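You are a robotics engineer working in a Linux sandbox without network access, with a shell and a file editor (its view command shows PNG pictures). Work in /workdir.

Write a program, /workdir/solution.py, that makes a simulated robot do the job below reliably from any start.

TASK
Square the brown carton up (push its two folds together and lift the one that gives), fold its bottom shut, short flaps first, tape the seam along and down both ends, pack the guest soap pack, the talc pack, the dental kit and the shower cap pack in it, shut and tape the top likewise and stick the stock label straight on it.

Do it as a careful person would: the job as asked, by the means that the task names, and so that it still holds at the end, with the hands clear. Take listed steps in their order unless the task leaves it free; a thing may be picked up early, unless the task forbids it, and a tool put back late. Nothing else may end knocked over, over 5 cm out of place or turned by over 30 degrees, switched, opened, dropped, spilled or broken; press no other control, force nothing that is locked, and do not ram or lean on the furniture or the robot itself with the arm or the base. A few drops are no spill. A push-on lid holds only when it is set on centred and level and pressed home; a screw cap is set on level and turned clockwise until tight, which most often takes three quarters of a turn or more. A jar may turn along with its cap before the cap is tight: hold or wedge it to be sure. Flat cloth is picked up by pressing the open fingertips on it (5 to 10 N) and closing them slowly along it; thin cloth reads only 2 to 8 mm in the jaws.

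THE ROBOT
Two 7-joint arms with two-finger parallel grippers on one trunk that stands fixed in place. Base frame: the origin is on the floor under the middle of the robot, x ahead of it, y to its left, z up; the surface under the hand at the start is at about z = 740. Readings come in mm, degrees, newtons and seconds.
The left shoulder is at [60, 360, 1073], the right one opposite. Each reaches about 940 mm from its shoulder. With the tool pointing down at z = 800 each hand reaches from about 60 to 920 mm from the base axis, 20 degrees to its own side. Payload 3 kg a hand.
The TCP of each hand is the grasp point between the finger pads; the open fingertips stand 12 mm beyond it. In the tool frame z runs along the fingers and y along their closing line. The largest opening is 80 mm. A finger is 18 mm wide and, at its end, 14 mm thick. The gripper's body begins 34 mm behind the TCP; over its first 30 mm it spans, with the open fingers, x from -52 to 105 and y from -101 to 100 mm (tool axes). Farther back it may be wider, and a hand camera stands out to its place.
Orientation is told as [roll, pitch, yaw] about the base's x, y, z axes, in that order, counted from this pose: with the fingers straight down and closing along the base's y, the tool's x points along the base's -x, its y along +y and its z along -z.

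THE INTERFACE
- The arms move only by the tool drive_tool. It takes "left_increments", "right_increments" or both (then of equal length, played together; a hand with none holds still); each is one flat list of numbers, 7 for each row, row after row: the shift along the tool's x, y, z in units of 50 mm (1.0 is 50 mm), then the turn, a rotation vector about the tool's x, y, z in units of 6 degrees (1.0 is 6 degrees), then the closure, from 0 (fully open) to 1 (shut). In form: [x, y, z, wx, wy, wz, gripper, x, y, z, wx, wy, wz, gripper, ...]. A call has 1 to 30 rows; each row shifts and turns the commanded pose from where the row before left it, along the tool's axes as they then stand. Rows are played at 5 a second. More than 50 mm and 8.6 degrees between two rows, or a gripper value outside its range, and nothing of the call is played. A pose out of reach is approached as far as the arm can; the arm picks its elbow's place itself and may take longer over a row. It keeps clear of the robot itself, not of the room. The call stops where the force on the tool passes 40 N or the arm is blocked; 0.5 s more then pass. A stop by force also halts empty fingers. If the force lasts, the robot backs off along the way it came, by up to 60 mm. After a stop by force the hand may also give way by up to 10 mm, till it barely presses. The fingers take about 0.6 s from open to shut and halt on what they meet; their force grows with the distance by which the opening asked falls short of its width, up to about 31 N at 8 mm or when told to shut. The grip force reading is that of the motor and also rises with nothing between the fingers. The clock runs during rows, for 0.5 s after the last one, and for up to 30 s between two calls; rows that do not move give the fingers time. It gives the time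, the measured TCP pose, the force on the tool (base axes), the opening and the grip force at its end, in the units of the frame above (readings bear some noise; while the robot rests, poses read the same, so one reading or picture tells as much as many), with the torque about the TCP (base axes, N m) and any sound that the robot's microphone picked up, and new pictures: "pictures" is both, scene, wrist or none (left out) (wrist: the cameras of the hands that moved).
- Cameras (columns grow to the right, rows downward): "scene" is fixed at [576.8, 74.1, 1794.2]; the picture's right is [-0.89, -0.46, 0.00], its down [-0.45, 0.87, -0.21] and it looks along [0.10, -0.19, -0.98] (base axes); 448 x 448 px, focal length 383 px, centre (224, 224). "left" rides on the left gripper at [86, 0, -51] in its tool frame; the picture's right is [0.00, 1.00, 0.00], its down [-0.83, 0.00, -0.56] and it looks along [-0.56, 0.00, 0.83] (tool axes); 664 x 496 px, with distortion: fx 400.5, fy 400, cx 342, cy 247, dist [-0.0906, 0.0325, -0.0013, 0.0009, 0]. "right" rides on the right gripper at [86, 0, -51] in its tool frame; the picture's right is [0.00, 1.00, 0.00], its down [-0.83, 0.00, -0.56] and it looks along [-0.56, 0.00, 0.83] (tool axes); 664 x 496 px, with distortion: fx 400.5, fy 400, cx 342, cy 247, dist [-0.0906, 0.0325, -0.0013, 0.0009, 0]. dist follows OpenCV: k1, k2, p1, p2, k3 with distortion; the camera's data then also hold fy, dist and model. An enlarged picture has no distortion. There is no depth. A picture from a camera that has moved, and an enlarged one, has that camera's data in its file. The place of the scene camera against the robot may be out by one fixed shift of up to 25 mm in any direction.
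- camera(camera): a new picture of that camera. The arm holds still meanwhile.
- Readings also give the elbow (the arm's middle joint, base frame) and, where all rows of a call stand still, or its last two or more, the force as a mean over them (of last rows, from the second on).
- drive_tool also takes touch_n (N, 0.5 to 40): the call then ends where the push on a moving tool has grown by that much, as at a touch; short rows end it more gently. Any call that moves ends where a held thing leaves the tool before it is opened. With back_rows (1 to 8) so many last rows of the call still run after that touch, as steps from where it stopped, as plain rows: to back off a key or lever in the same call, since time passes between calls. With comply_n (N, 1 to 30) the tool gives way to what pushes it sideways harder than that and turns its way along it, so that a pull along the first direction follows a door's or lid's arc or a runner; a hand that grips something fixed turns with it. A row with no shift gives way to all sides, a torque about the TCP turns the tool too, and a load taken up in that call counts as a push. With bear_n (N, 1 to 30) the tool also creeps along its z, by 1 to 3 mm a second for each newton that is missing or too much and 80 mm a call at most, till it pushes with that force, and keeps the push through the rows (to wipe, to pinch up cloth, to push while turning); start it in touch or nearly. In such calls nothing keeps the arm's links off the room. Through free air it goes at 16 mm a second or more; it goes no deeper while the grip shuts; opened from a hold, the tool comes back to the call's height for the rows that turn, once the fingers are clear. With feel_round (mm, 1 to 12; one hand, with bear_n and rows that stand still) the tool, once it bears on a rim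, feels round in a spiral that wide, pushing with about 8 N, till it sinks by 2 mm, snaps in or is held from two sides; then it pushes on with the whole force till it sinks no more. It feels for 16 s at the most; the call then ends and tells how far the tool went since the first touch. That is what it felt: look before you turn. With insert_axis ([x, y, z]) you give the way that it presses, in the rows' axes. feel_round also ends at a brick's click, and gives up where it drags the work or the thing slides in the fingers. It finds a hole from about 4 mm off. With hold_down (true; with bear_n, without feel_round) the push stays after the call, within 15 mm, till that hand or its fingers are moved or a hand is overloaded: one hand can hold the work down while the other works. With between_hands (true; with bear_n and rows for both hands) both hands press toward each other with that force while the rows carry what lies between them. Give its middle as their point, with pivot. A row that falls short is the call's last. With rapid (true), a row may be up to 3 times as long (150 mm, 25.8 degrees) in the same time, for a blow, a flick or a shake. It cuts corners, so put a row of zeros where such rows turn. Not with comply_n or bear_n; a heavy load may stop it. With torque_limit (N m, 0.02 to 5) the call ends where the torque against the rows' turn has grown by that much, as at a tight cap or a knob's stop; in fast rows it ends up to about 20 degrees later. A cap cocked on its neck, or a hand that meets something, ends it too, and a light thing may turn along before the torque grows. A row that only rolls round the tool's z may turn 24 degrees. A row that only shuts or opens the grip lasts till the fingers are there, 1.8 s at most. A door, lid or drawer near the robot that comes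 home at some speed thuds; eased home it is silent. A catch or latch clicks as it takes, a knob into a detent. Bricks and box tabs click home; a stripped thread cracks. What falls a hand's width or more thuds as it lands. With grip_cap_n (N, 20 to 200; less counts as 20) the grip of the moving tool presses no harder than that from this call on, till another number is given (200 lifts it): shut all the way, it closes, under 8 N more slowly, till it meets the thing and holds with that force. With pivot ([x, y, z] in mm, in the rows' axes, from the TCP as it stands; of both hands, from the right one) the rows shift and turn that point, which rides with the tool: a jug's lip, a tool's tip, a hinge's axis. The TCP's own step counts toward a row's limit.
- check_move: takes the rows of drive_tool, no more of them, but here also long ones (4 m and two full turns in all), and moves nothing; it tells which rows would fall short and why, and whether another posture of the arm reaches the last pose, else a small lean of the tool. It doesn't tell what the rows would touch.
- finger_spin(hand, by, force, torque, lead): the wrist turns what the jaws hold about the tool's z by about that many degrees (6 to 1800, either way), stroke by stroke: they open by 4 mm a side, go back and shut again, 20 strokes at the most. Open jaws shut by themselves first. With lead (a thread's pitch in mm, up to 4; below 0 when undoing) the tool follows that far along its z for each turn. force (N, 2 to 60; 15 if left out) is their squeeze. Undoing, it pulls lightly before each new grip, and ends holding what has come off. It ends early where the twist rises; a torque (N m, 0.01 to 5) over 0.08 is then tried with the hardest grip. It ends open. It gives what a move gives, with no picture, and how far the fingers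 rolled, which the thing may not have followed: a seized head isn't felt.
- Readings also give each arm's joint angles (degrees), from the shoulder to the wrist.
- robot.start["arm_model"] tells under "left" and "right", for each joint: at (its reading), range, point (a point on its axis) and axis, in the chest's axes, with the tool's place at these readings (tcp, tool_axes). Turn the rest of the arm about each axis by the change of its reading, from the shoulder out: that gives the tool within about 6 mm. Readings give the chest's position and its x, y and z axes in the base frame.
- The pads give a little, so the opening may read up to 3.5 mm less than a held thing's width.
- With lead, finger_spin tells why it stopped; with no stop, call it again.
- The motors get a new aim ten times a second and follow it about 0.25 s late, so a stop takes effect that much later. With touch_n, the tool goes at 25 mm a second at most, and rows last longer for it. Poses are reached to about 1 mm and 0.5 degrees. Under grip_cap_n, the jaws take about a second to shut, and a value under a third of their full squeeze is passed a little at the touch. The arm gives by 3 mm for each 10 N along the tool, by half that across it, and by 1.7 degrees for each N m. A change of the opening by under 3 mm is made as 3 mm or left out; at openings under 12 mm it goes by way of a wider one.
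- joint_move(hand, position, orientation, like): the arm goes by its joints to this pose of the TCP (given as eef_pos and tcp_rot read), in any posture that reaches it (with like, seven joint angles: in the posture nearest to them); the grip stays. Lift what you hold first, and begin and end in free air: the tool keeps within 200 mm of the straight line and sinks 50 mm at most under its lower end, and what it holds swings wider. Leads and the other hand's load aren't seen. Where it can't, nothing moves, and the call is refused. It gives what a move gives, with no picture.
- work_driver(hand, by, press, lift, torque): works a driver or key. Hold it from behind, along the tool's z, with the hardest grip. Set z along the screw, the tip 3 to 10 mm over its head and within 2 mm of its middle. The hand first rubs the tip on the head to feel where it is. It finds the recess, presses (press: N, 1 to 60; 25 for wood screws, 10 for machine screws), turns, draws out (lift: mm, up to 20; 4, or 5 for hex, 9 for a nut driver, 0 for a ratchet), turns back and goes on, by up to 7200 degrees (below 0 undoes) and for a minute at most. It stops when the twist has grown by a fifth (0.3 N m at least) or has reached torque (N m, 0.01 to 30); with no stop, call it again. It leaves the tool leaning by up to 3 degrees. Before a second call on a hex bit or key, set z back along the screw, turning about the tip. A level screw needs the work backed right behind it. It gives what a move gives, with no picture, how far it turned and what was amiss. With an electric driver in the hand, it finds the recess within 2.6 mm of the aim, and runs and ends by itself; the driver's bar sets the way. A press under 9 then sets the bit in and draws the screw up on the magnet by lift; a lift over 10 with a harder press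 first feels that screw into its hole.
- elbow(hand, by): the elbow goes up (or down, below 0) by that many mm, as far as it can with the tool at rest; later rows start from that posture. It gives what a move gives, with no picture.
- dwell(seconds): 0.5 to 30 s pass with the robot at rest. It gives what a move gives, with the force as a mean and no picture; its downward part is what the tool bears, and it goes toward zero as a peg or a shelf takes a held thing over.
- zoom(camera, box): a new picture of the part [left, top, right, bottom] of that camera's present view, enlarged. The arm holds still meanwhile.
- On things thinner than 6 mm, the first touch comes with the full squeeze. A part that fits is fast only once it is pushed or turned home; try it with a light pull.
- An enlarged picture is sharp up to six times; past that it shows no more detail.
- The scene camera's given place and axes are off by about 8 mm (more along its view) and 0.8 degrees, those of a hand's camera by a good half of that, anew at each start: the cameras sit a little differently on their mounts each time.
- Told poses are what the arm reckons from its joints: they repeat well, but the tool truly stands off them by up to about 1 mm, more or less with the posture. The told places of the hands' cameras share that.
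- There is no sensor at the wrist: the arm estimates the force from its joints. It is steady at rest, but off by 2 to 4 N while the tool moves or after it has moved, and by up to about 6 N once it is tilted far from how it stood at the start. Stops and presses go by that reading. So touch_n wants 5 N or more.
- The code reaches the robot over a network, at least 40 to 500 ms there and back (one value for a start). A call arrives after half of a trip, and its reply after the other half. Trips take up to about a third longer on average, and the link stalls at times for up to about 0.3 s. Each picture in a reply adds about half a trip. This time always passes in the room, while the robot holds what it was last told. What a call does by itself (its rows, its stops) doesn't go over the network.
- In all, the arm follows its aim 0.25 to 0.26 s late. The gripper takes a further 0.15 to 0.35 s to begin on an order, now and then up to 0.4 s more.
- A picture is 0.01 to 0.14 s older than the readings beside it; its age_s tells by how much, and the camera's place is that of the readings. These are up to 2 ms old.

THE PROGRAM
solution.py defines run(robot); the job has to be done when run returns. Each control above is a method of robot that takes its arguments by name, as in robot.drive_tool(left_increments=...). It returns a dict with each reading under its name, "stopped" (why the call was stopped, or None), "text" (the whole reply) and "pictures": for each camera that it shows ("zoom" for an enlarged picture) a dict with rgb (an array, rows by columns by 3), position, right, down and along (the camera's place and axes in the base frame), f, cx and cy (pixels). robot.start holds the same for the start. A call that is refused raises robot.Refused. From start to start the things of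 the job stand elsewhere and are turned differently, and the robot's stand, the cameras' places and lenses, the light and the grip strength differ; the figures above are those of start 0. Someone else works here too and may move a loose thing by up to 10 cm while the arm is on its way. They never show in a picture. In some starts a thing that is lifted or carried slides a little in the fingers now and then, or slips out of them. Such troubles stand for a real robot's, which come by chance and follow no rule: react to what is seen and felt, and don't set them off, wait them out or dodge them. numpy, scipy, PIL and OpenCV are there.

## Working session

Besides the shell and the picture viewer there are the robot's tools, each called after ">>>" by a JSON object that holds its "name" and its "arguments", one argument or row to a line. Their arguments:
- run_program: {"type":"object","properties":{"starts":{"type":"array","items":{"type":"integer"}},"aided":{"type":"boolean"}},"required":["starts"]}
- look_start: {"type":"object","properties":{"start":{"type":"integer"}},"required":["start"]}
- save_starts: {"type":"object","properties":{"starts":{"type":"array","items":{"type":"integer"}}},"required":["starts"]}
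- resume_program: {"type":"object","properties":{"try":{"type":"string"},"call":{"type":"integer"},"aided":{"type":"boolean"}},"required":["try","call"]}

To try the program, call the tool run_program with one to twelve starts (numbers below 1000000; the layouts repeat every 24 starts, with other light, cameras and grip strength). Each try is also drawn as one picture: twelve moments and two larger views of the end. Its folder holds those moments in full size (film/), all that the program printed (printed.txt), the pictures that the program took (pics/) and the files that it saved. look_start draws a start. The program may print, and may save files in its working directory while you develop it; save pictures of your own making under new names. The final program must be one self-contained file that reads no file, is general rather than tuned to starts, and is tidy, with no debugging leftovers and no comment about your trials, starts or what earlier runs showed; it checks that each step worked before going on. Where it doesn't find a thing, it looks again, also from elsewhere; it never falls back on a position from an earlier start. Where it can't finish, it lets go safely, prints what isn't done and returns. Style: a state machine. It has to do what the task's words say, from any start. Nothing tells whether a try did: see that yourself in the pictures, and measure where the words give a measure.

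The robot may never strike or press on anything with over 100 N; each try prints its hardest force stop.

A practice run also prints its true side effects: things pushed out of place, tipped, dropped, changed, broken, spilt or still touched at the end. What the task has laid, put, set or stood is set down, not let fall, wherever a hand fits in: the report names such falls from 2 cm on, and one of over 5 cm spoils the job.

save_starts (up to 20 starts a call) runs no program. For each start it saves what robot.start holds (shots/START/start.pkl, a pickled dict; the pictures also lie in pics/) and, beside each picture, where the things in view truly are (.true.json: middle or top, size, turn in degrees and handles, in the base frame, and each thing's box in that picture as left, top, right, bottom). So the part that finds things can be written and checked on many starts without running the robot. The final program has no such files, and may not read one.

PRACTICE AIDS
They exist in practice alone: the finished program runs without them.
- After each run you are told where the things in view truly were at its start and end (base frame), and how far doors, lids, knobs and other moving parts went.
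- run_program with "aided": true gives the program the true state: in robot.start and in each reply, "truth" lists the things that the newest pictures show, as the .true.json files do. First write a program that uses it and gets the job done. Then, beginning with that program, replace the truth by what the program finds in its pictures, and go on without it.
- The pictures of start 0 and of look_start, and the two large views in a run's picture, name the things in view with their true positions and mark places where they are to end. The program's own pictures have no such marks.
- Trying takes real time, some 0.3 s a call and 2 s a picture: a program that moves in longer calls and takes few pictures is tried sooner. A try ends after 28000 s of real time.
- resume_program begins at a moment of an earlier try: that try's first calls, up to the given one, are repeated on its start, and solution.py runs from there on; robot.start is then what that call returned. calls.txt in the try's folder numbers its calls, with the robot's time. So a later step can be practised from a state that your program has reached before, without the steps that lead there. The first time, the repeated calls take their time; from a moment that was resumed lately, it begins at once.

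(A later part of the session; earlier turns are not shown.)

View /workdir/dev/m1.png

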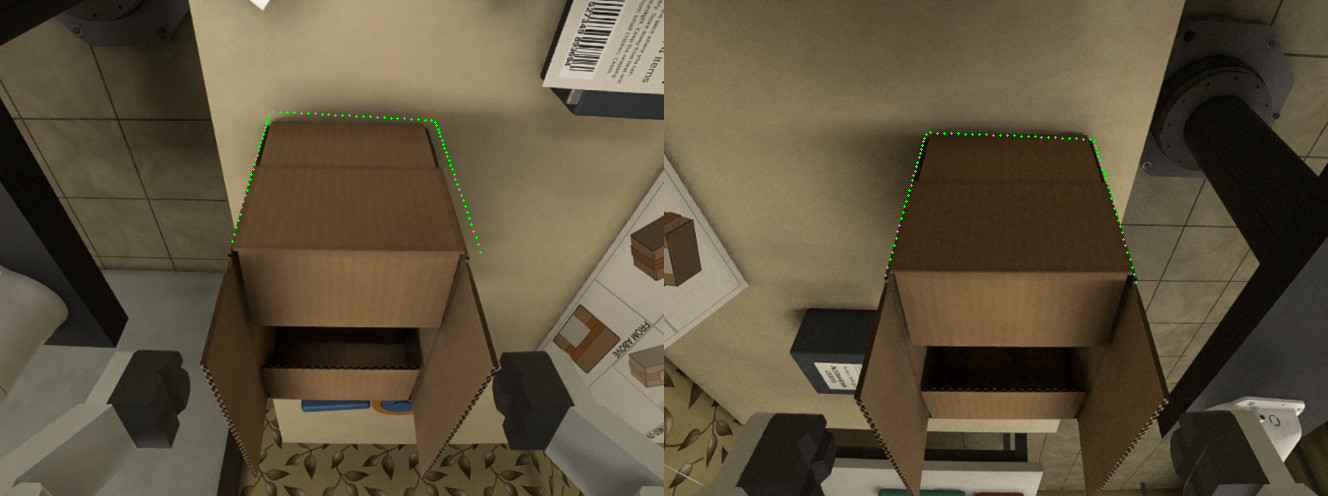

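```bash
cd /workdir; wc -l src/*.py; cat src/a_geometry.py src/b_view.py src/c_find.py
```

```text
  113 src/a_geometry.py
  153 src/b_view.py
  156 src/c_find.py
  147 src/d_arms.py
  208 src/e_plan.py
  810 src/f_job.py
 1587 total
"""Squares a flat carton, tapes its bottom, packs it, tapes its top and labels it, with two arms."""
import collections
import contextlib
import itertools
import math

import cv2
import numpy as np
from scipy.optimize import least_squares
from scipy.spatial.transform import Rotation

EX, EY, EZ = np.eye(3)
DOWN = np.diag([-1.0, 1.0, -1.0])
HANDS = ("left", "right")
SIDE = {"left": 1, "right": -1}
SHOULDER = {"left": np.array([60.0, 360.0, 1073.0]), "right": np.array([60.0, -360.0, 1073.0])}
TABLE = 740.0


class Trouble(Exception):
    """A step did not work."""


# ---------------------------------------------------------------- geometry

def sin(degrees):
    return np.sin(np.radians(degrees))


def cos(degrees):
    return np.cos(np.radians(degrees))


def wrap(degrees, period=360):
    return (degrees + period / 2) % period - period / 2


def lack(have, need):
    return max(0.0, need - have)


def listed(thing):
    return thing if isinstance(thing, list) else [thing]


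def unit(v):
    return np.asarray(v, float) / np.linalg.norm(v)


def turn(axis, degrees):
    return Rotation.from_rotvec(unit(axis) * math.radians(degrees)).as_matrix()


def axes(z, x):
    """Tool axes with the fingers along z and the camera's side as near to x as may be."""
    z = unit(z)
    x = unit(np.asarray(x, float) - z * np.dot(z, x))
    return np.column_stack([x, np.cross(z, x), z])


def pose(place, rotation=np.eye(3)):
    T = np.eye(4)
    T[:3, :3], T[:3, 3] = rotation, place
    return T


def tip_pose(place, rotation, tip):
    """The pose that brings the point tip of the tool to place."""
    return pose(np.asarray(place, float) - rotation @ tip, rotation)


def inward(hand, lean, camera):
    """Tool axes that lean from the hand's own side toward the middle."""
    return axes([0, -SIDE[hand] * sin(lean), -cos(lean)], camera)


def on_table(x, y, yaw):
    return pose([x, y, TABLE], turn(EZ, yaw))


def yaw_of(T):
    return math.degrees(math.atan2(T[1, 0], T[0, 0]))


def inverse(T):
    return pose(-T[:3, :3].T @ T[:3, 3], T[:3, :3].T)


def apply(T, points):
    return np.asarray(points, float) @ T[:3, :3].T + T[:3, 3]


def shifted(T, by):
    return pose(T[:3, 3] + by, T[:3, :3])


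def raised(T, by):
    return shifted(T, by * EZ)


def gap(A, B):
    """Distance and angle between two poses."""
    return (np.linalg.norm(A[:3, 3] - B[:3, 3]),
            math.degrees(Rotation.from_matrix(A[:3, :3].T @ B[:3, :3]).magnitude()))


def blend(A, B, share):
    twist = Rotation.from_matrix(A[:3, :3].T @ B[:3, :3]).as_rotvec()
    return pose(A[:3, 3] + share * (B[:3, 3] - A[:3, 3]), A[:3, :3] @ Rotation.from_rotvec(twist * share).as_matrix())


def grid(*ranges):
    return np.array(list(itertools.product(*ranges)), float)


# ---------------------------------------------------------------- pictures

CAMERA_AT = np.array([86.0, 0.0, -51.0])
CAMERA_AXES = np.array([EY, unit([-0.83, 0, -0.56]), unit([-0.56, 0, 0.83])])
TONE = np.array([[1, -1, 0], [0, -1, 1], [0, 0.3, 0]], np.float32)
COLOURS = {name: np.array(tone) for name, tone in {
    "light": (0, 0, 0.02), "shade": (0, 0, -0.16), "white": (-0.05, 0.16, 0.05), "dark": (0, 0.24, -0.27),
    "card": (0.14, -0.11, -0.14), "orange": (0.32, -0.45, -0.14), "yellow": (0.09, -0.8, 0),
    "green": (-0.58, -0.26, -0.06), "blue": (-0.5, 0.55, -0.13), "pink": (0.3, 0.3, -0.05)}.items()}
PAD = np.array([[9, 39.6, 10.1], [9, 49.0, 10.0], [9, 48.9, -5.3], [-9, 48.9, -5.0], [-9, 40.8, -4.8]])
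PADS_IN_VIEW = np.array([0.0, 38.0, 92.0])


class Edges:
    """The edges of a model, cut into pieces of three points each."""

    def __init__(self, segments, piece=20.0):
        points, ways = [], []
        for a, b in np.asarray(segments, float):
            count = max(1, round(np.linalg.norm(b - a) / piece))
            shares = (np.arange(3 * count) + 0.5) / (3 * count)
            points += list(a + np.outer(shares, b - a))
            ways += [unit(b - a)] * (3 * count)
        self.points, self.ways = np.array(points), np.array(ways)


class View:
    """A picture of a hand's camera.

    Its tone is red over green, blue over green and brightness, as logarithms, counted from the table's tone.
    """

    def __init__(self, picture, mount=np.eye(4), table=0.0, opening=None):
        told = pose(picture["position"], np.column_stack([picture[k] for k in ("right", "down", "along")]))
        self.pose = told @ mount
        self.place = self.pose[:3, 3]
        self.focus = np.array([picture["f"], picture["fy"]])
        self.centre = np.array([picture["cx"], picture["cy"]]) - 0.5
        self.distortion = picture["dist"]
        light = np.log(cv2.GaussianBlur(picture["rgb"].astype(np.float32), (0, 0), 0.8) + 12)
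        self.tone = light @ TONE.T - np.float32(table)
        self.clear = np.ones(light.shape[:2], np.float32)
        self.smooth = {}
        if opening is not None:
            self.hide_fingers(told @ inverse(pose(CAMERA_AT, CAMERA_AXES.T)), opening)

    def hide_fingers(self, tool, opening):
        for side in (-1, 1):
            corners = [[x, side * (opening / 2 + y), z] for x in (-12, 12)
                       for y, z in ((-2, 14), (16, 14), (-2, -10), (19, -10), (10, -40), (36, -40))]
            self.hide(apply(tool, corners))

    def hide(self, points):
        """Leaves out what lies behind the hull of these points."""
        outline = cv2.convexHull(np.round(self.project(points)).clip(-5000, 5000).astype(np.int32))
        cv2.fillConvexPoly(self.clear, outline, 0.0)

    def project(self, points):
        local = (np.asarray(points, float) - self.place) @ self.pose[:3, :3]
        depth = np.maximum(local[..., 2], 5.0)
        x, y = local[..., 0] / depth, local[..., 1] / depth
        k1, k2, p1, p2, k3 = self.distortion
        r = np.minimum(x * x + y * y, 2.0)
        gain = 1 + r * (k1 + r * (k2 + r * k3))
        return np.stack([x * gain + 2 * p1 * x * y + p2 * (r + 2 * x * x),
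                         y * gain + 2 * p2 * x * y + p1 * (r + 2 * y * y)], -1) * self.focus + self.centre

    @staticmethod
    def sample(image, pixels):
        """The image at these pixels (rows by columns by 2); zero outside it."""
        return cv2.remap(image, pixels.astype(np.float32), None, cv2.INTER_LINEAR)

    def tones(self, points):
        """The tone at these points (rows by columns by 3), and whether they are in view."""
        pixels = self.project(points)
        return self.sample(self.tone, pixels), self.sample(self.clear, pixels) > 0.99

    def steps(self, points, ways, width):
        """For each piece of each of several placed models: the step in tone across it, and whether it is in view."""
        if width not in self.smooth:
            self.smooth[width] = cv2.GaussianBlur(self.tone, (0, 0), width / 2)
        pixels = self.project(points)
        along = self.project(points + ways) - pixels
        across = along[..., ::-1] * (width, -width) / (np.linalg.norm(along, axis=-1, keepdims=True) + 1e-9)
        step = self.sample(self.smooth[width], pixels + across) - self.sample(self.smooth[width], pixels - across)
        seen = np.minimum(self.sample(self.clear, pixels + across), self.sample(self.clear, pixels - across))
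        return (step.reshape(len(points), -1, 3, 3).mean(axis=2),
                seen.reshape(len(points), -1, 3).min(axis=2) > 0.99)


def find_mount(pictures):
    """How a hand's camera truly sits against its told place, from the pads of the open fingers in its pictures."""
    local = dict(position=CAMERA_AT, right=CAMERA_AXES[0], down=CAMERA_AXES[1], along=CAMERA_AXES[2])
    views = [View({**picture, **local}) for picture in pictures]
    mirrored = (PAD * (1, -1, 1))[::-1]
    edges = Edges([pair for pad in (PAD, mirrored) for pair in zip(pad, pad[1:])], piece=6)
    points, ways = (edges.points - CAMERA_AT) @ CAMERA_AXES.T, edges.ways @ CAMERA_AXES.T
    best = np.zeros(4)
    stages = [(14, 24, 21, 0, 7), (3, 6, 9, 0, 4), (1.2, 3, 7, 0.6, 3)] + [(0.4, 1.2, 5, 0.3, 1.5)] * 3
    for reach, depth, count, roll, width in stages:
        span = np.linspace(-1, 1, count)
        tries = best + grid(reach * span, reach * span, depth * span, np.unique(np.linspace(-roll, roll, 5)))
        rolls = Rotation.from_euler("z", tries[:, 3:], degrees=True).as_matrix()
        placed = (points - tries[:, None, :3]) @ rolls @ CAMERA_AXES + CAMERA_AT
        score = sum(np.tanh(6 * view.steps(placed, ways @ rolls @ CAMERA_AXES, width)[0][..., 2]).mean(axis=1)
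                    for view in views)
        best = tries[np.argmax(score)]
    return pose(best[:3], turn(EZ, best[3]))


def find_table_tone(views):
    """The tone of the bare table where it is well lit: its hue is the commonest there, but for the carton's."""
    strip = grid(range(600, 780, 10), range(-750, 320, 10), [TABLE])[None]
    tones = np.concatenate([tone[seen] for tone, seen in (view.tones(strip) for view in views)])

    def like(hue, within=0.05):
        return np.linalg.norm(tones[:, :2] - hue, axis=1) < within

    hue = max(tones[::5, :2], key=lambda hue: like(hue).sum() - 4 * like(hue - COLOURS["card"][:2]).sum())
    bare = tones[like(hue, 0.09)]
    low, high = np.percentile(bare[:, 2], (30, 80))
    return np.median(bare[(bare[:, 2] >= low) & (bare[:, 2] <= high)], axis=0)


def find_table_edge(views, start, way, breadth):
    """How far from start, along way, the table begins; or the view begins, if the table's edge is out of it."""
    depths = np.arange(0, 360, 3)
    points = start + depths[:, None, None] * way + np.outer(np.arange(0, breadth, 10), np.cross(EZ, way))
    tones, seen = zip(*(view.tones(points) for view in views))
    light = np.ma.array(np.array(tones)[..., 2], mask=~np.array(seen)).mean(axis=0)
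    rise = np.ma.median(light[4:] - light[:-4], axis=1)
    return float(depths[2 + rise.argmax()] if rise.max() > 0.06 else depths[np.argmax(light.count(axis=1) > 0)])


def find_squint(sightings):
    """The turn of a camera about the finger pads that makes its sightings of things from two sides agree.

    A sighting is a pair of a view and the place of the thing in it.
    """
    def turned(angles):
        return tip_pose(PADS_IN_VIEW, Rotation.from_euler("xy", angles, degrees=True).as_matrix(), PADS_IN_VIEW)

    def place(view, seen_at, angles):
        camera = view.pose @ turned(angles)
        ray = camera[:3, :3] @ apply(inverse(view.pose), seen_at)
        return (camera[:3, 3] + ray * (seen_at[2] - camera[2, 3]) / ray[2])[:2]

    def misses(angles):
        return np.concatenate([place(*one, angles) - place(*other, angles) for one, other in sightings] + [angles])

    return turned(least_squares(misses, np.zeros(2), loss="soft_l1", f_scale=2).x)


# ---------------------------------------------------------------- finding things

PACKS = {"talc pack": ("green", (88, 48, 34)), "guest soap pack": ("yellow", (84, 54, 32)),
         "shower cap pack": ("pink", (70, 50, 28)), "dental kit": ("blue", (125, 36, 28))}


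def block(length, width, height):
    return grid((-length / 2, length / 2), (-width / 2, width / 2), (0, height))


def drum(x, y, radius, *heights):
    return np.array([[x + radius * cos(a), y + radius * sin(a), z] for a in range(0, 360, 20) for z in heights])


# A model is a list of convex parts: the colours along a part's outline, and its corners in the thing's frame.
FLAT_CARTON = [(["card"], np.vstack([grid((-127, 127), [107], (0, 7)), grid((-127, 127), [-257], (4, 11))]))]
WALL_ANGLES = (0, 12, 24, 36, 48, 60, 72, 90)
HUB = np.array([33.5, 10.0, 0.0])
GUN = [(["blue"], drum(*HUB[:2], 37, 53)), (["orange"], drum(*HUB[:2], 54, 5, 53)),
       (["blue"], grid((-152, -20), (-28, -7), (14, 44)))]
FEEDER = [(["light"], grid((-57, 57), (-38, 38), [75])), (["dark"], grid((-28, 82), (-59, 59), (0, 74)))]


def pack_model(name, size):
    return [([PACKS[name][0], "white"], block(*size))]


def tube_model(angle):
    """The carton on its side, with its short walls raised by this angle."""
    bottom = grid((-127, 127), (-113, 113), [0])
    top = bottom + [0, -150 * cos(angle), 7 + 150 * sin(angle)]
    return [(["card"], np.vstack([bottom, top]))] if angle else FLAT_CARTON


def nearest_colour(tones):
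    distances = [((tones - tone) ** 2).sum(axis=-1) for tone in COLOURS.values()]
    return np.array(list(COLOURS))[np.argmin(distances, axis=0)]


def colour_share(views, points, *colours):
    """The share of these points that show one of the colours, in the view in which it is largest."""
    return max(np.mean(seen & np.isin(nearest_colour(tones), colours))
               for tones, seen in (view.tones(points[None]) for view in views))


def patches(views, colour, height, front, area):
    """The largest patches of a colour on a level plane above the table: for each, the frame of its rectangle."""
    xs, ys = np.arange(front - 30, 1020, 3), np.arange(-900, 520, 3)
    points = grid(xs, [0], [TABLE + height])[:, None] + np.outer(ys, EY)
    found = []
    for view in views:
        tones, seen = view.tones(points)
        mask = np.uint8(seen & (nearest_colour(cv2.blur(tones, (3, 3))) == colour))
        mask = cv2.morphologyEx(mask, cv2.MORPH_OPEN, np.ones((3, 3)))
        mask = cv2.morphologyEx(mask, cv2.MORPH_CLOSE, np.ones((7, 7)))
        for outline in cv2.findContours(mask, cv2.RETR_EXTERNAL, cv2.CHAIN_APPROX_SIMPLE)[0]:
            share = 9 * cv2.contourArea(outline) / area
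            corners = cv2.boxPoints(cv2.minAreaRect(outline))[:, ::-1] * 3 + (xs[0], ys[0])
            long_side = max(corners[1] - corners[0], corners[2] - corners[1], key=np.linalg.norm)
            if 0.2 < share < 4:
                yaw = math.degrees(math.atan2(long_side[1], long_side[0]))
                found.append((abs(math.log(share)), on_table(*corners.mean(axis=0), yaw)))
    kept = []
    for _, frame in sorted(found, key=lambda item: item[0]):
        if all(gap(frame, other)[0] > 25 for other in kept):
            kept.append(frame)
    return kept[:4]


def outline(view, corners, frame, open_top):
    """The edges that bound a convex part in a view; of an open-topped part only those that reach the table."""
    order = cv2.convexHull(view.project(apply(frame, corners)).astype(np.float32), returnPoints=False).ravel()
    segments = zip(corners[order], corners[np.roll(order, -1)])
    return Edges([(a, b) for a, b in segments if not open_top or min(a[2], b[2]) < 1])


def rate(views, model, frame, shifts, size, open_top):
    """How well the model's outlines lie on edges in the views, for several small shifts and turns of its frame."""
    rotations = frame[:3, :3] @ Rotation.from_euler("z", shifts[:, 2:], degrees=True).as_matrix()
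    places = frame[:3, 3] + shifts[:, :2] @ frame[:3, :2].T
    total, count = np.zeros(len(shifts)), np.zeros(len(shifts))
    for view in views:
        width = max(1.5, round(0.8 * size * view.focus[0] / np.linalg.norm(view.place - frame[:3, 3])))
        for colours, corners in model:
            edges = outline(view, corners, frame, open_top)
            step, seen = view.steps(edges.points @ rotations.transpose(0, 2, 1) + places[:, None],
                                    edges.ways @ rotations.transpose(0, 2, 1), width)
            fitting = np.tanh(np.max([-step @ unit(COLOURS[colour]) for colour in colours], axis=0) / 0.1)
            strength = np.tanh(np.linalg.norm(step, axis=-1) / 0.15)
            total += (seen * (fitting + strength) / 2).sum(axis=1)
            count += seen.sum(axis=1)
    return total / (count + 4)


def fit(views, model, guesses, reach=15.0, swing=12.0, open_top=False):
    """The frame near one of the guesses in which the model suits the views best, and its score from 0 to 1."""
    radius = np.linalg.norm(np.vstack([corners for _, corners in model])[:, :2], axis=1).max()
    size, frames, score = min(12.0, reach / 3), guesses, 0.0
    while frames and size > 0.4:
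        span, angle = np.arange(-reach, reach + 0.01, size), math.degrees(size / radius)
        shifts = grid(span, span, np.linspace(-swing, swing, 2 * math.ceil(swing / angle) + 1))
        scores = np.array([rate(views, model, frame, shifts, size, open_top) for frame in frames])
        which, best = np.unravel_index(scores.argmax(), scores.shape)
        frames, score = [frames[which] @ pose([*shifts[best, :2], 0], turn(EZ, shifts[best, 2]))], scores.max()
        size, reach, swing = size / 2, size * 1.5, angle * 1.5
    return (frames[0] if frames else None), score


def find_pack(views, front, name, *known):
    """A pack's frame, its size as it lies, and the score."""
    colour, (length, width, height) = PACKS[name]
    best = None, None, 0.0
    for size in ((length, width, height), (length, height, width), (width, height, length)):
        guesses = patches(views, colour, size[2] * 0.7, front, size[0] * size[1])
        frame, score = fit(views, pack_model(name, size), guesses + list(known), swing=20)
        if score > best[2] + 0.03:
            best = frame, size, score
    return best


def find_flat_carton(views, front, *known):
    guesses = [on_table(*frame[:2, 3], wrap(yaw_of(frame) + 90, 180)) @ pose(75 * EY)
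               for frame in patches(views, "card", 8, front, 364 * 254)]
    return fit(views, FLAT_CARTON, guesses + list(known), reach=36)


def handle_share(views, frame):
    """How much of the gun's handle shows blue, in the view that shows most of it."""
    return colour_share(views, apply(frame, grid(range(-140, -30, 5), (-21, -14), [44])), "blue")


def find_gun(views, front, *known):
    guesses = [max((on_table(*hub[:2, 3], yaw) @ pose(-HUB) for yaw in range(0, 360, 3)),
                   key=lambda frame: handle_share(views, frame))
               for hub in patches(views, "orange", 45, front, 11000)]
    frame, score = fit(views, GUN, guesses + list(known), reach=18, swing=10)
    return frame, score if score and handle_share(views, frame) > 0.4 else 0.0


def find_feeder(views, front, *known):
    guesses = [on_table(*frame[:2, 3], yaw) @ pose(-27 * EX)
               for frame in patches(views, "dark", 55, front, 14000) for yaw in range(-60, 61, 30)]
    return fit(views, FEEDER, guesses + list(known), reach=36, swing=16)


def sightings(views, models):
    """Of the things that both of two views show well: where each view has them."""
    pairs = []
    for model, frame in models:
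        middle = np.vstack([corners for _, corners in model]).mean(axis=0)
        fits = [fit([view], model, [frame], 9, 3) for view in views]
        if all(score > 0.5 for _, score in fits):
            pairs.append([(view, apply(seen, middle)) for view, (seen, _) in zip(views, fits)])
    return pairs
```

```bash
cd /workdir; cat src/d_arms.py src/e_plan.py
```

```text
# ---------------------------------------------------------------- arms

def wrist(T, hand):
    """Where the wrist is, seen from the shoulder."""
    return T[:3, 3] - 207 * T[:3, 2] - SHOULDER[hand]


def stretch(T, hand):
    """How far the arm is stretched beyond what is easy for it; at 15 mm it is straight."""
    arm = wrist(T, hand)
    return np.linalg.norm(arm - 88 * unit(arm - T[:3, 2] * (arm @ T[:3, 2]))) - 703


def within_reach(T, hand):
    """This pose, drawn toward the shoulder if it would stretch the arm."""
    return shifted(T, -unit(wrist(T, hand) * (1, 1, 0)) * lack(3, stretch(T, hand)))


def lean_and_twist(T, hand):
    """The tool's lean from straight down (a rotation vector) and its twist, unwrapped to suit the last joint."""
    lean = np.cross(-EZ, T[:3, 2])
    lean *= math.acos(np.clip(-T[2, 2], -1, 1)) / max(np.linalg.norm(lean), 1e-9)
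    twist = yaw_of(Rotation.from_rotvec(-lean).as_matrix() @ T[:3, :3] @ DOWN)
    outward = unit(wrist(T, hand) * (1, 1, 0))
    middle = math.degrees(math.atan2(outward[1], outward[0]) - lean @ outward) - 45 * SIDE[hand]
    return lean, middle + wrap(twist - middle)


def glide(A, B, hand):
    """The way from pose A to pose B, as a function of the share gone."""
    if gap(A, B)[1] < 30:
        return lambda share: blend(A, B, share)
    (lean_a, twist_a), (lean_b, twist_b) = lean_and_twist(A, hand), lean_and_twist(B, hand)
    return lambda share: pose(A[:3, 3] + share * (B[:3, 3] - A[:3, 3]),
                              Rotation.from_rotvec(lean_a + share * (lean_b - lean_a)).as_matrix()
                              @ turn(EZ, twist_a + share * (twist_b - twist_a)) @ DOWN)


class Arms:
    """Moves the two hands through poses of the base frame, and takes their pictures."""

    def __init__(self, robot):
        self.robot, self.now = robot, robot.start
        self.aim = {hand: self.at(hand) for hand in HANDS}
        self.width = {hand: 80.0 for hand in HANDS}
        self.mount = {hand: np.eye(4) for hand in HANDS}
        self.table_tone = {hand: 0.0 for hand in HANDS}
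        self.heard = ""

    def at(self, hand):
        rotation = Rotation.from_euler("xyz", self.now[hand + "_tcp_rot"], degrees=True).as_matrix()
        return pose(self.now[hand + "_eef_pos"], rotation @ DOWN)

    def opening(self, hand):
        return self.now[hand + "_opening"]

    def force(self, hand):
        return np.array(self.now.get(hand + "_mean force", self.now[hand + "_contact_force"]), float)

    def paths(self, goals, step, spin):
        """Cuts the ways through the goals into rows, as many for one hand as for the other."""
        goals = {hand: listed(goal) for hand, goal in goals.items()}
        paths = {hand: [self.aim[hand]] for hand in goals}
        for k in range(max(map(len, goals.values()))):
            ways = {hand: glide(paths[hand][-1], goal[min(k, len(goal) - 1)], hand) for hand, goal in goals.items()}
            parts = np.array([gap(way(i / 6), way((i + 1) / 6)) for way in ways.values() for i in range(6)])
            count = max(1, math.ceil(6 * (parts / (step, spin)).max() - 1e-6))
            for hand, way in ways.items():
                paths[hand] += [way((i + 1) / count) for i in range(count)]
        return paths

    def rows(self, hand, path):
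        rows = []
        for before, after in zip(path, path[1:]):
            step = inverse(before) @ after
            twist = Rotation.from_matrix(step[:3, :3]).as_rotvec(degrees=True)
            rows += [*step[:3, 3] / 50, *twist / 6, 1 - self.width[hand] / 80]
        return [float(number) for number in rows]

    def go(self, goals, step=40.0, spin=8.0, jaws=None, rest=0, **options):
        """Moves each hand to its goal, a pose or a list of poses. Tells whether a touch ended the move."""
        paths = self.paths(goals, step, spin)
        for hand, path in paths.items():
            path += [path[-1]] * rest
            self.width[hand] = self.width[hand] if jaws is None else jaws
        for first in range(0, len(path) - 1, 30):
            parts = {hand: path[first:first + 31] for hand, path in paths.items()}
            rows = {hand + "_increments": self.rows(hand, part) for hand, part in parts.items()}
            self.now = self.robot.drive_tool(**rows, **options)
            self.heard += str(self.now.get("heard", ""))
            stopped, short = self.now["stopped"], "hand out of reach" in self.now["text"]
            for hand, part in parts.items():
                self.aim[hand] = self.at(hand) if stopped or short else part[-1]
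            if short and max(gap(self.at(hand), part[-1])[0] for hand, part in parts.items()) > 12:
                raise Trouble("a hand cannot reach its place")
            if stopped and "as was asked" in stopped:
                return True
            if stopped:
                raise Trouble(stopped)
        return False

    def travel(self, goals, **options):
        """A move that ends in free air, where the hands truly stand at their aims."""
        goals = {hand: [within_reach(T, hand) for T in listed(goal)] for hand, goal in goals.items()}
        self.go(goals, rest=1, **options)
        for hand in goals:
            self.aim[hand] = self.at(hand)

    def press(self, hand, way, toward, force, stiffness, start, end, idle=None):
        """Follows way(depth) from free air at start till the hand pushes with this force, and tells the depth."""
        self.go({hand: way(start)}, step=5, rest=2)
        idle, depth = self.force(hand) if idle is None else idle, start
        while (push := (idle - self.force(hand)) @ toward) < force - 1:
            if depth >= end:
                raise Trouble("there is nothing to press on")
            depth = min(end, depth + np.clip((force - push) / stiffness, 1, 5))
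            self.go({hand: way(depth)}, step=3, rest=2)
        return depth

    def jaws(self, width, *hands):
        self.go({hand: self.aim[hand] for hand in hands}, jaws=width, rest=2)

    def settle(self, hand, out):
        """With the tool where it is, takes an arm that has drifted into an easy posture, its elbow so far outward."""
        T, joints = self.aim[hand], self.now[hand + "_joint angles"]
        line = unit(wrist(T, hand) * (1, 1, 0))
        outward = SIDE[hand] * np.cross(EZ, line) @ (self.now[hand + "_elbow"] - SHOULDER[hand])
        if abs(outward - out) < 60 and max(abs(joints[2]), abs(joints[4])) < 95 and joints[5] > 15:
            return
        bearing = -SIDE[hand] * math.degrees(math.atan2(line[1], line[0]))
        last_joint = bearing + SIDE[hand] * lean_and_twist(T, hand)[1]
        like = [bearing - 0.4 * out, 15 + 0.2 * out, 0.45 * out, joints[3], 0, 60, last_joint]
        angles = Rotation.from_matrix(T[:3, :3] @ DOWN).as_euler("xyz", degrees=True).tolist()
        with contextlib.suppress(self.robot.Refused):
            self.now = self.robot.joint_move(hand=hand, position=T[:3, 3].tolist(), orientation=angles, like=like)
            self.aim[hand] = self.at(hand)

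    def picture(self, hand):
        return self.robot.camera(camera=hand)["pictures"][hand]

    def view(self, hand, picture):
        return View(picture, self.mount[hand], self.table_tone[hand], self.opening(hand))

    def look(self, *hands):
        return [self.view(hand, self.picture(hand)) for hand in hands]


# ---------------------------------------------------------------- planning

ROLLER = np.array([141.0, -50.0, 29.0])
LEG = 47
PACKING_PITCH = 22
HAND_SHAPE = np.vstack([grid((-24, 0, 24), np.linspace(-101, 101, 15), (-36, -90)), grid((-50, 98), (-15, 15), [-45]),
                        grid([112], (-15, 15), [-66]), grid((-44, 44), (-40, 40, 105), (-125, -170))])


def gun_grasp(lean=0.0):
    """The hand on the gun's handle, in the gun's frame."""
    return pose([-32, -17.5, 31], turn(EY, -lean) @ DOWN)


def gun_pose(x, z, pitch):
    """The gun with its roller at x along the seam and z above the table, pitched nose down."""
    return tip_pose([x, 0, z], turn(EY, pitch) @ turn(EX, 90), ROLLER)


def pitched(pitch):
    return axes([sin(pitch), 0, -cos(pitch)], EX)


def awkwardness(T):
    """A cost for poses that take the left arm near the end of its reach or of its last joint, or fold its wrist."""
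    arm = wrist(T, "left")
    reach, backward = np.linalg.norm(arm), -unit(arm[:2]) @ T[:2, 2]
    last_joint = lean_and_twist(T, "left")[1] - math.degrees(math.atan2(arm[1], arm[0]))
    return (3 * lack(last_joint, -175) + 3 * lack(90, last_joint) + lack(-40, stretch(T, "left")) + lack(reach, 430)
            + 0.5 * max(backward, 0) * lack(reach, 680))


def footprint(frame, xs, ys):
    return apply(frame, grid(np.linspace(*xs, 10), np.linspace(*ys, 8), [0]))


def pack_box(frame, size):
    return frame, (-size[0] / 2, size[0] / 2), (-size[1] / 2, size[1] / 2), (-50, size[2])


def pack_footprint(frame, size):
    return footprint(*pack_box(frame, size)[:3])


def room(points, frame, *spans):
    """How far the points keep outside a box in this frame; below zero where they enter it."""
    local = apply(inverse(frame), points)[:, :len(spans)]
    low, high = np.array(spans, float).T
    beyond = np.maximum(low - local, local - high)
    return (np.linalg.norm(beyond.clip(0), axis=1) + beyond.max(axis=1).clip(max=0)).min()


def distance(points, frame):
    return np.linalg.norm(points[:, :2] - frame[:2, 3], axis=1).min()


def squaring_room(points, place):
    return min(room(points, place, (-130, 130), (-262, 150)), room(points, place, (-45, 75), (0, 262)),
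               distance(points, place) - 145)


def working_room(points, place):
    return min(room(points, place, (-35, 35), (-205, 205)), distance(points, place) - 150)


def open_carton_box(place):
    return on_table(*place[:2, 3], 0), (-120, 120), (-152, 152), (-50, 172)


class Table:
    """What lies where on the table, and the places chosen for the work."""

    def __init__(self, front, left_end):
        self.front, self.left_end = front, left_end
        self.gun = self.feeder = self.squaring_place = self.work_place = None
        self.packs = {}
        self.flat_way = []

    def tall_things(self):
        return np.vstack([footprint(self.feeder, (-57, 84), (-60, 60)), footprint(self.gun, (-153, -20), (-28, -7)),
                          footprint(self.gun, (-20, 153), (-62, 64))])

    def choose_places(self, flat):
        """Chooses where to square the carton, and where and how turned to do the rest."""
        tall = self.tall_things()
        packs = [pack_footprint(*pack) for pack in self.packs.values()]
        label_way = footprint(self.feeder, (-230, -57), (-40, 110))
        spots = grid(self.front + np.arange(110, 231, 10), np.arange(-320, 20, 10))

        def way(place):
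            return [blend(flat, place, share) for share in np.linspace(0.2, 1, 5)]

        def squaring_cost(place):
            crowding = (lack(room(tall, place, (-127, 127), (-262, 190)), 15)
                        + lack(room(tall, place, (-50, 50), (-340, 0)), 15)
                        + lack(room(tall, place, (-105, 105), (-315, 262)), 10) + lack(distance(tall, place), 155)
                        + lack(min(room(tall, frame, (-127, 127), (-260, 110)) for frame in way(place)), 8))
            return (10 * crowding + 25 * sum(squaring_room(pack, place) < 5 for pack in packs)
                    + 0.5 * lack(place[0, 3], self.front + 135) + 0.5 * lack(place[0, 3], 520)
                    + 3 * lack(self.front + 190, place[0, 3])
                    + 3 * lack(800, distance(SHOULDER["left"][None], place))
                    + 0.1 * np.linalg.norm(place[:2, 3] - (600, -170)))

        def work_cost(place):
            crowding = (lack(distance(tall, place), 180) + lack(room(tall, place, (-110, 110), (-230, 230)), 10)
                        + lack(room(label_way, place, (-114, 114), (-79, 79)), 15))
            near_end = place @ gun_pose(-135, 179 - LEG, 33)
            straining = (lack(np.linalg.norm(wrist(near_end @ gun_grasp(), "right")), 295)
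                         + 4 * lack(distance(SHOULDER["right"][None], near_end @ pose([-152, -17.5, 29])), 165)
                         + lack(-10, stretch(place @ gun_pose(140, 200, 90) @ gun_grasp(), "right"))
                         + lack(790, distance(SHOULDER["left"][None], place)))
            return (10 * crowding + 3 * straining + 15 * sum(working_room(pack, place) < 5 for pack in packs)
                    + lack(place[0, 3], self.front + 130) + 0.5 * lack(self.front + 190, place[0, 3])
                    + lack(100, gap(place, self.squaring_place)[0])
                    + 1.5 * abs(yaw_of(place)) + 0.3 * lack(place[1, 3], -150))

        self.squaring_place = min((on_table(*spot, 0) for spot in spots), key=squaring_cost)
        self.flat_way = [flat] + way(self.squaring_place)
        self.work_place = min((on_table(*spot, yaw) for spot in spots for yaw in range(-20, 16, 5)), key=work_cost)

    def spare_room(self, points):
        """How far a pack with this footprint keeps out of the way of the work that is still to do."""
        rooms = [room(points, frame, (-127, 127), (-260, 110)) for frame in self.flat_way]
        rooms += [squaring_room(points, self.squaring_place)] if self.flat_way else []
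        return min([working_room(points, self.work_place)] + rooms)

    def obstacles(self, name):
        """Boxes round the feeder's body and all packs but the named one."""
        packs = [pack_box(*pack) for other, pack in self.packs.items() if other != name]
        return packs + [(self.feeder, (-30, 84), (-60, 60), (-50, 76))]

    def hand_room(self, T, opening, name, carton):
        """How far a hand at this pose keeps from the carton's box and from all else but the named pack."""
        fingers = grid((-9, 9), np.outer((-1, 1), (opening / 2, opening / 2 + 15)).ravel(), (12, -10))
        points = apply(T, np.vstack([HAND_SHAPE, fingers]))
        under_label = self.feeder, (-57, 0), (-38, 38), (-50, 76)
        return min(points[:, 2].min() - TABLE, *(room(points, *box) for box in [carton, under_label, *self.obstacles(name)]))

    def grasps(self, name, frame, carton, pitches=(0, PACKING_PITCH, -PACKING_PITCH)):
        """Clear grasps of a pack in this frame, the easiest first: cost, the left hand's pose in the frame, opening."""
        size = self.packs[name][1]
        options = []
        for pitch, flip in itertools.product(pitches, (0, 180)):
            grasp = pose((size[2] - 2) * EZ, turn(EZ, flip) @ pitched(pitch))
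            clear, opening = max((min(10, self.hand_room(frame @ grasp, opening, name, carton)), opening)
                                 for opening in (min(80, size[1] + 24), size[1] + 12))
            if clear > 3 and stretch(frame @ grasp, "left") < 10:
                options.append((8 * lack(clear, 8) + awkwardness(frame @ grasp), grasp, opening))
        return sorted(options, key=lambda option: option[0])

    def packing_cost(self, name, frame):
        """How hard it will be to take a pack from this frame once the carton stands open."""
        grasps = self.grasps(name, frame, open_carton_box(self.work_place), [PACKING_PITCH])
        return grasps[0][0] if grasps else 1000

    def well_placed(self, name):
        frame, size = self.packs[name]
        return self.spare_room(pack_footprint(frame, size)) > 5 and self.packing_cost(name, frame) < 50

    def table_room(self, points):
        return min(points[:, 0].min() - self.front, self.left_end - points[:, 1].max())

    def parking(self, name, carton):
        """A grasp of a pack, its opening, and a free place for the pack from which it is easy to take again."""
        frame, size = self.packs[name]
        grasps = self.grasps(name, frame, carton)
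        if not grasps:
            return None
        others = np.vstack([footprint(*box[:3]) for box in self.obstacles(name)])
        places = []
        for x, y, yaw in grid(self.front + np.arange(35, 400, 20), np.arange(0, self.left_end - 30, 20), range(0, 180, 30)):
            place = on_table(x, y, yaw)
            points = pack_footprint(place, size)
            inside, apart = self.table_room(points), room(others, *pack_box(place, size)[:3])
            if inside > 10 and apart > 10 and self.spare_room(points) > 12:
                strain = min(awkwardness(place @ pose(30 * EZ, turn(EZ, flip) @ pitched(PACKING_PITCH))) for flip in (0, 180))
                places.append((strain + lack(apart, 45) + lack(inside, 25) + 0.05 * gap(place, frame)[0], place))
        places = (place for _, place in sorted(places, key=lambda option: option[0]) if self.packing_cost(name, place) < 25)
        options = []
        for (rank, place), flip, (cost, grasp, opening) in itertools.product(
                enumerate(itertools.islice(places, 25)), (0, 180), grasps):
            place = place @ pose([0, 0, 0], turn(EZ, flip))
            if self.hand_room(place @ grasp, size[1] + 12, name, carton) > 6:
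                strain = awkwardness(place @ grasp) + 0.03 * gap(place, frame)[1]
                options.append((cost + rank + strain, grasp, opening, place))
        return min(options, key=lambda option: option[0])[1:] if options else None

    def sliding(self, name, carton):
        """For a pack that is hemmed in: the left hand's pose in its frame, and the shift that draws it into the open."""
        frame, size = self.packs[name]
        points = pack_footprint(frame, size)
        options = []
        for length, heading in grid(range(20, 141, 20), range(0, 360, 30)):
            shift = length * turn(EZ, heading) @ EX
            grasps = self.grasps(name, shifted(frame, shift), carton)
            if not grasps or self.table_room(points + shift) < 5:
                continue
            swept = np.vstack([points + share * shift for share in (0.25, 0.5, 0.75, 1)])
            crowding = sum(lack(room(swept, *box[:3]), 3) for box in [carton, *self.obstacles(name)])
            for share, yaw, pitch in grid((0, -0.3, 0.3), range(0, 360, 45), (0, -PACKING_PITCH)):
                press = tip_pose([share * size[0], 0, size[2]], turn(EZ, yaw) @ pitched(pitch), [9 * (pitch < 0), 0, 12.5])
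                clear = min(self.hand_room(shifted(frame @ press, part * shift), 4, name, carton) for part in (0, 1))
                if clear > 4 and stretch(frame @ press, "left") < 10:
                    cost = grasps[0][0] + 20 * crowding + 0.5 * length + 60 * abs(share) + 3 * lack(clear, 12)
                    options.append((cost + awkwardness(frame @ press), press, shift))
        return min(options, key=lambda option: option[0])[1:] if options else None
```

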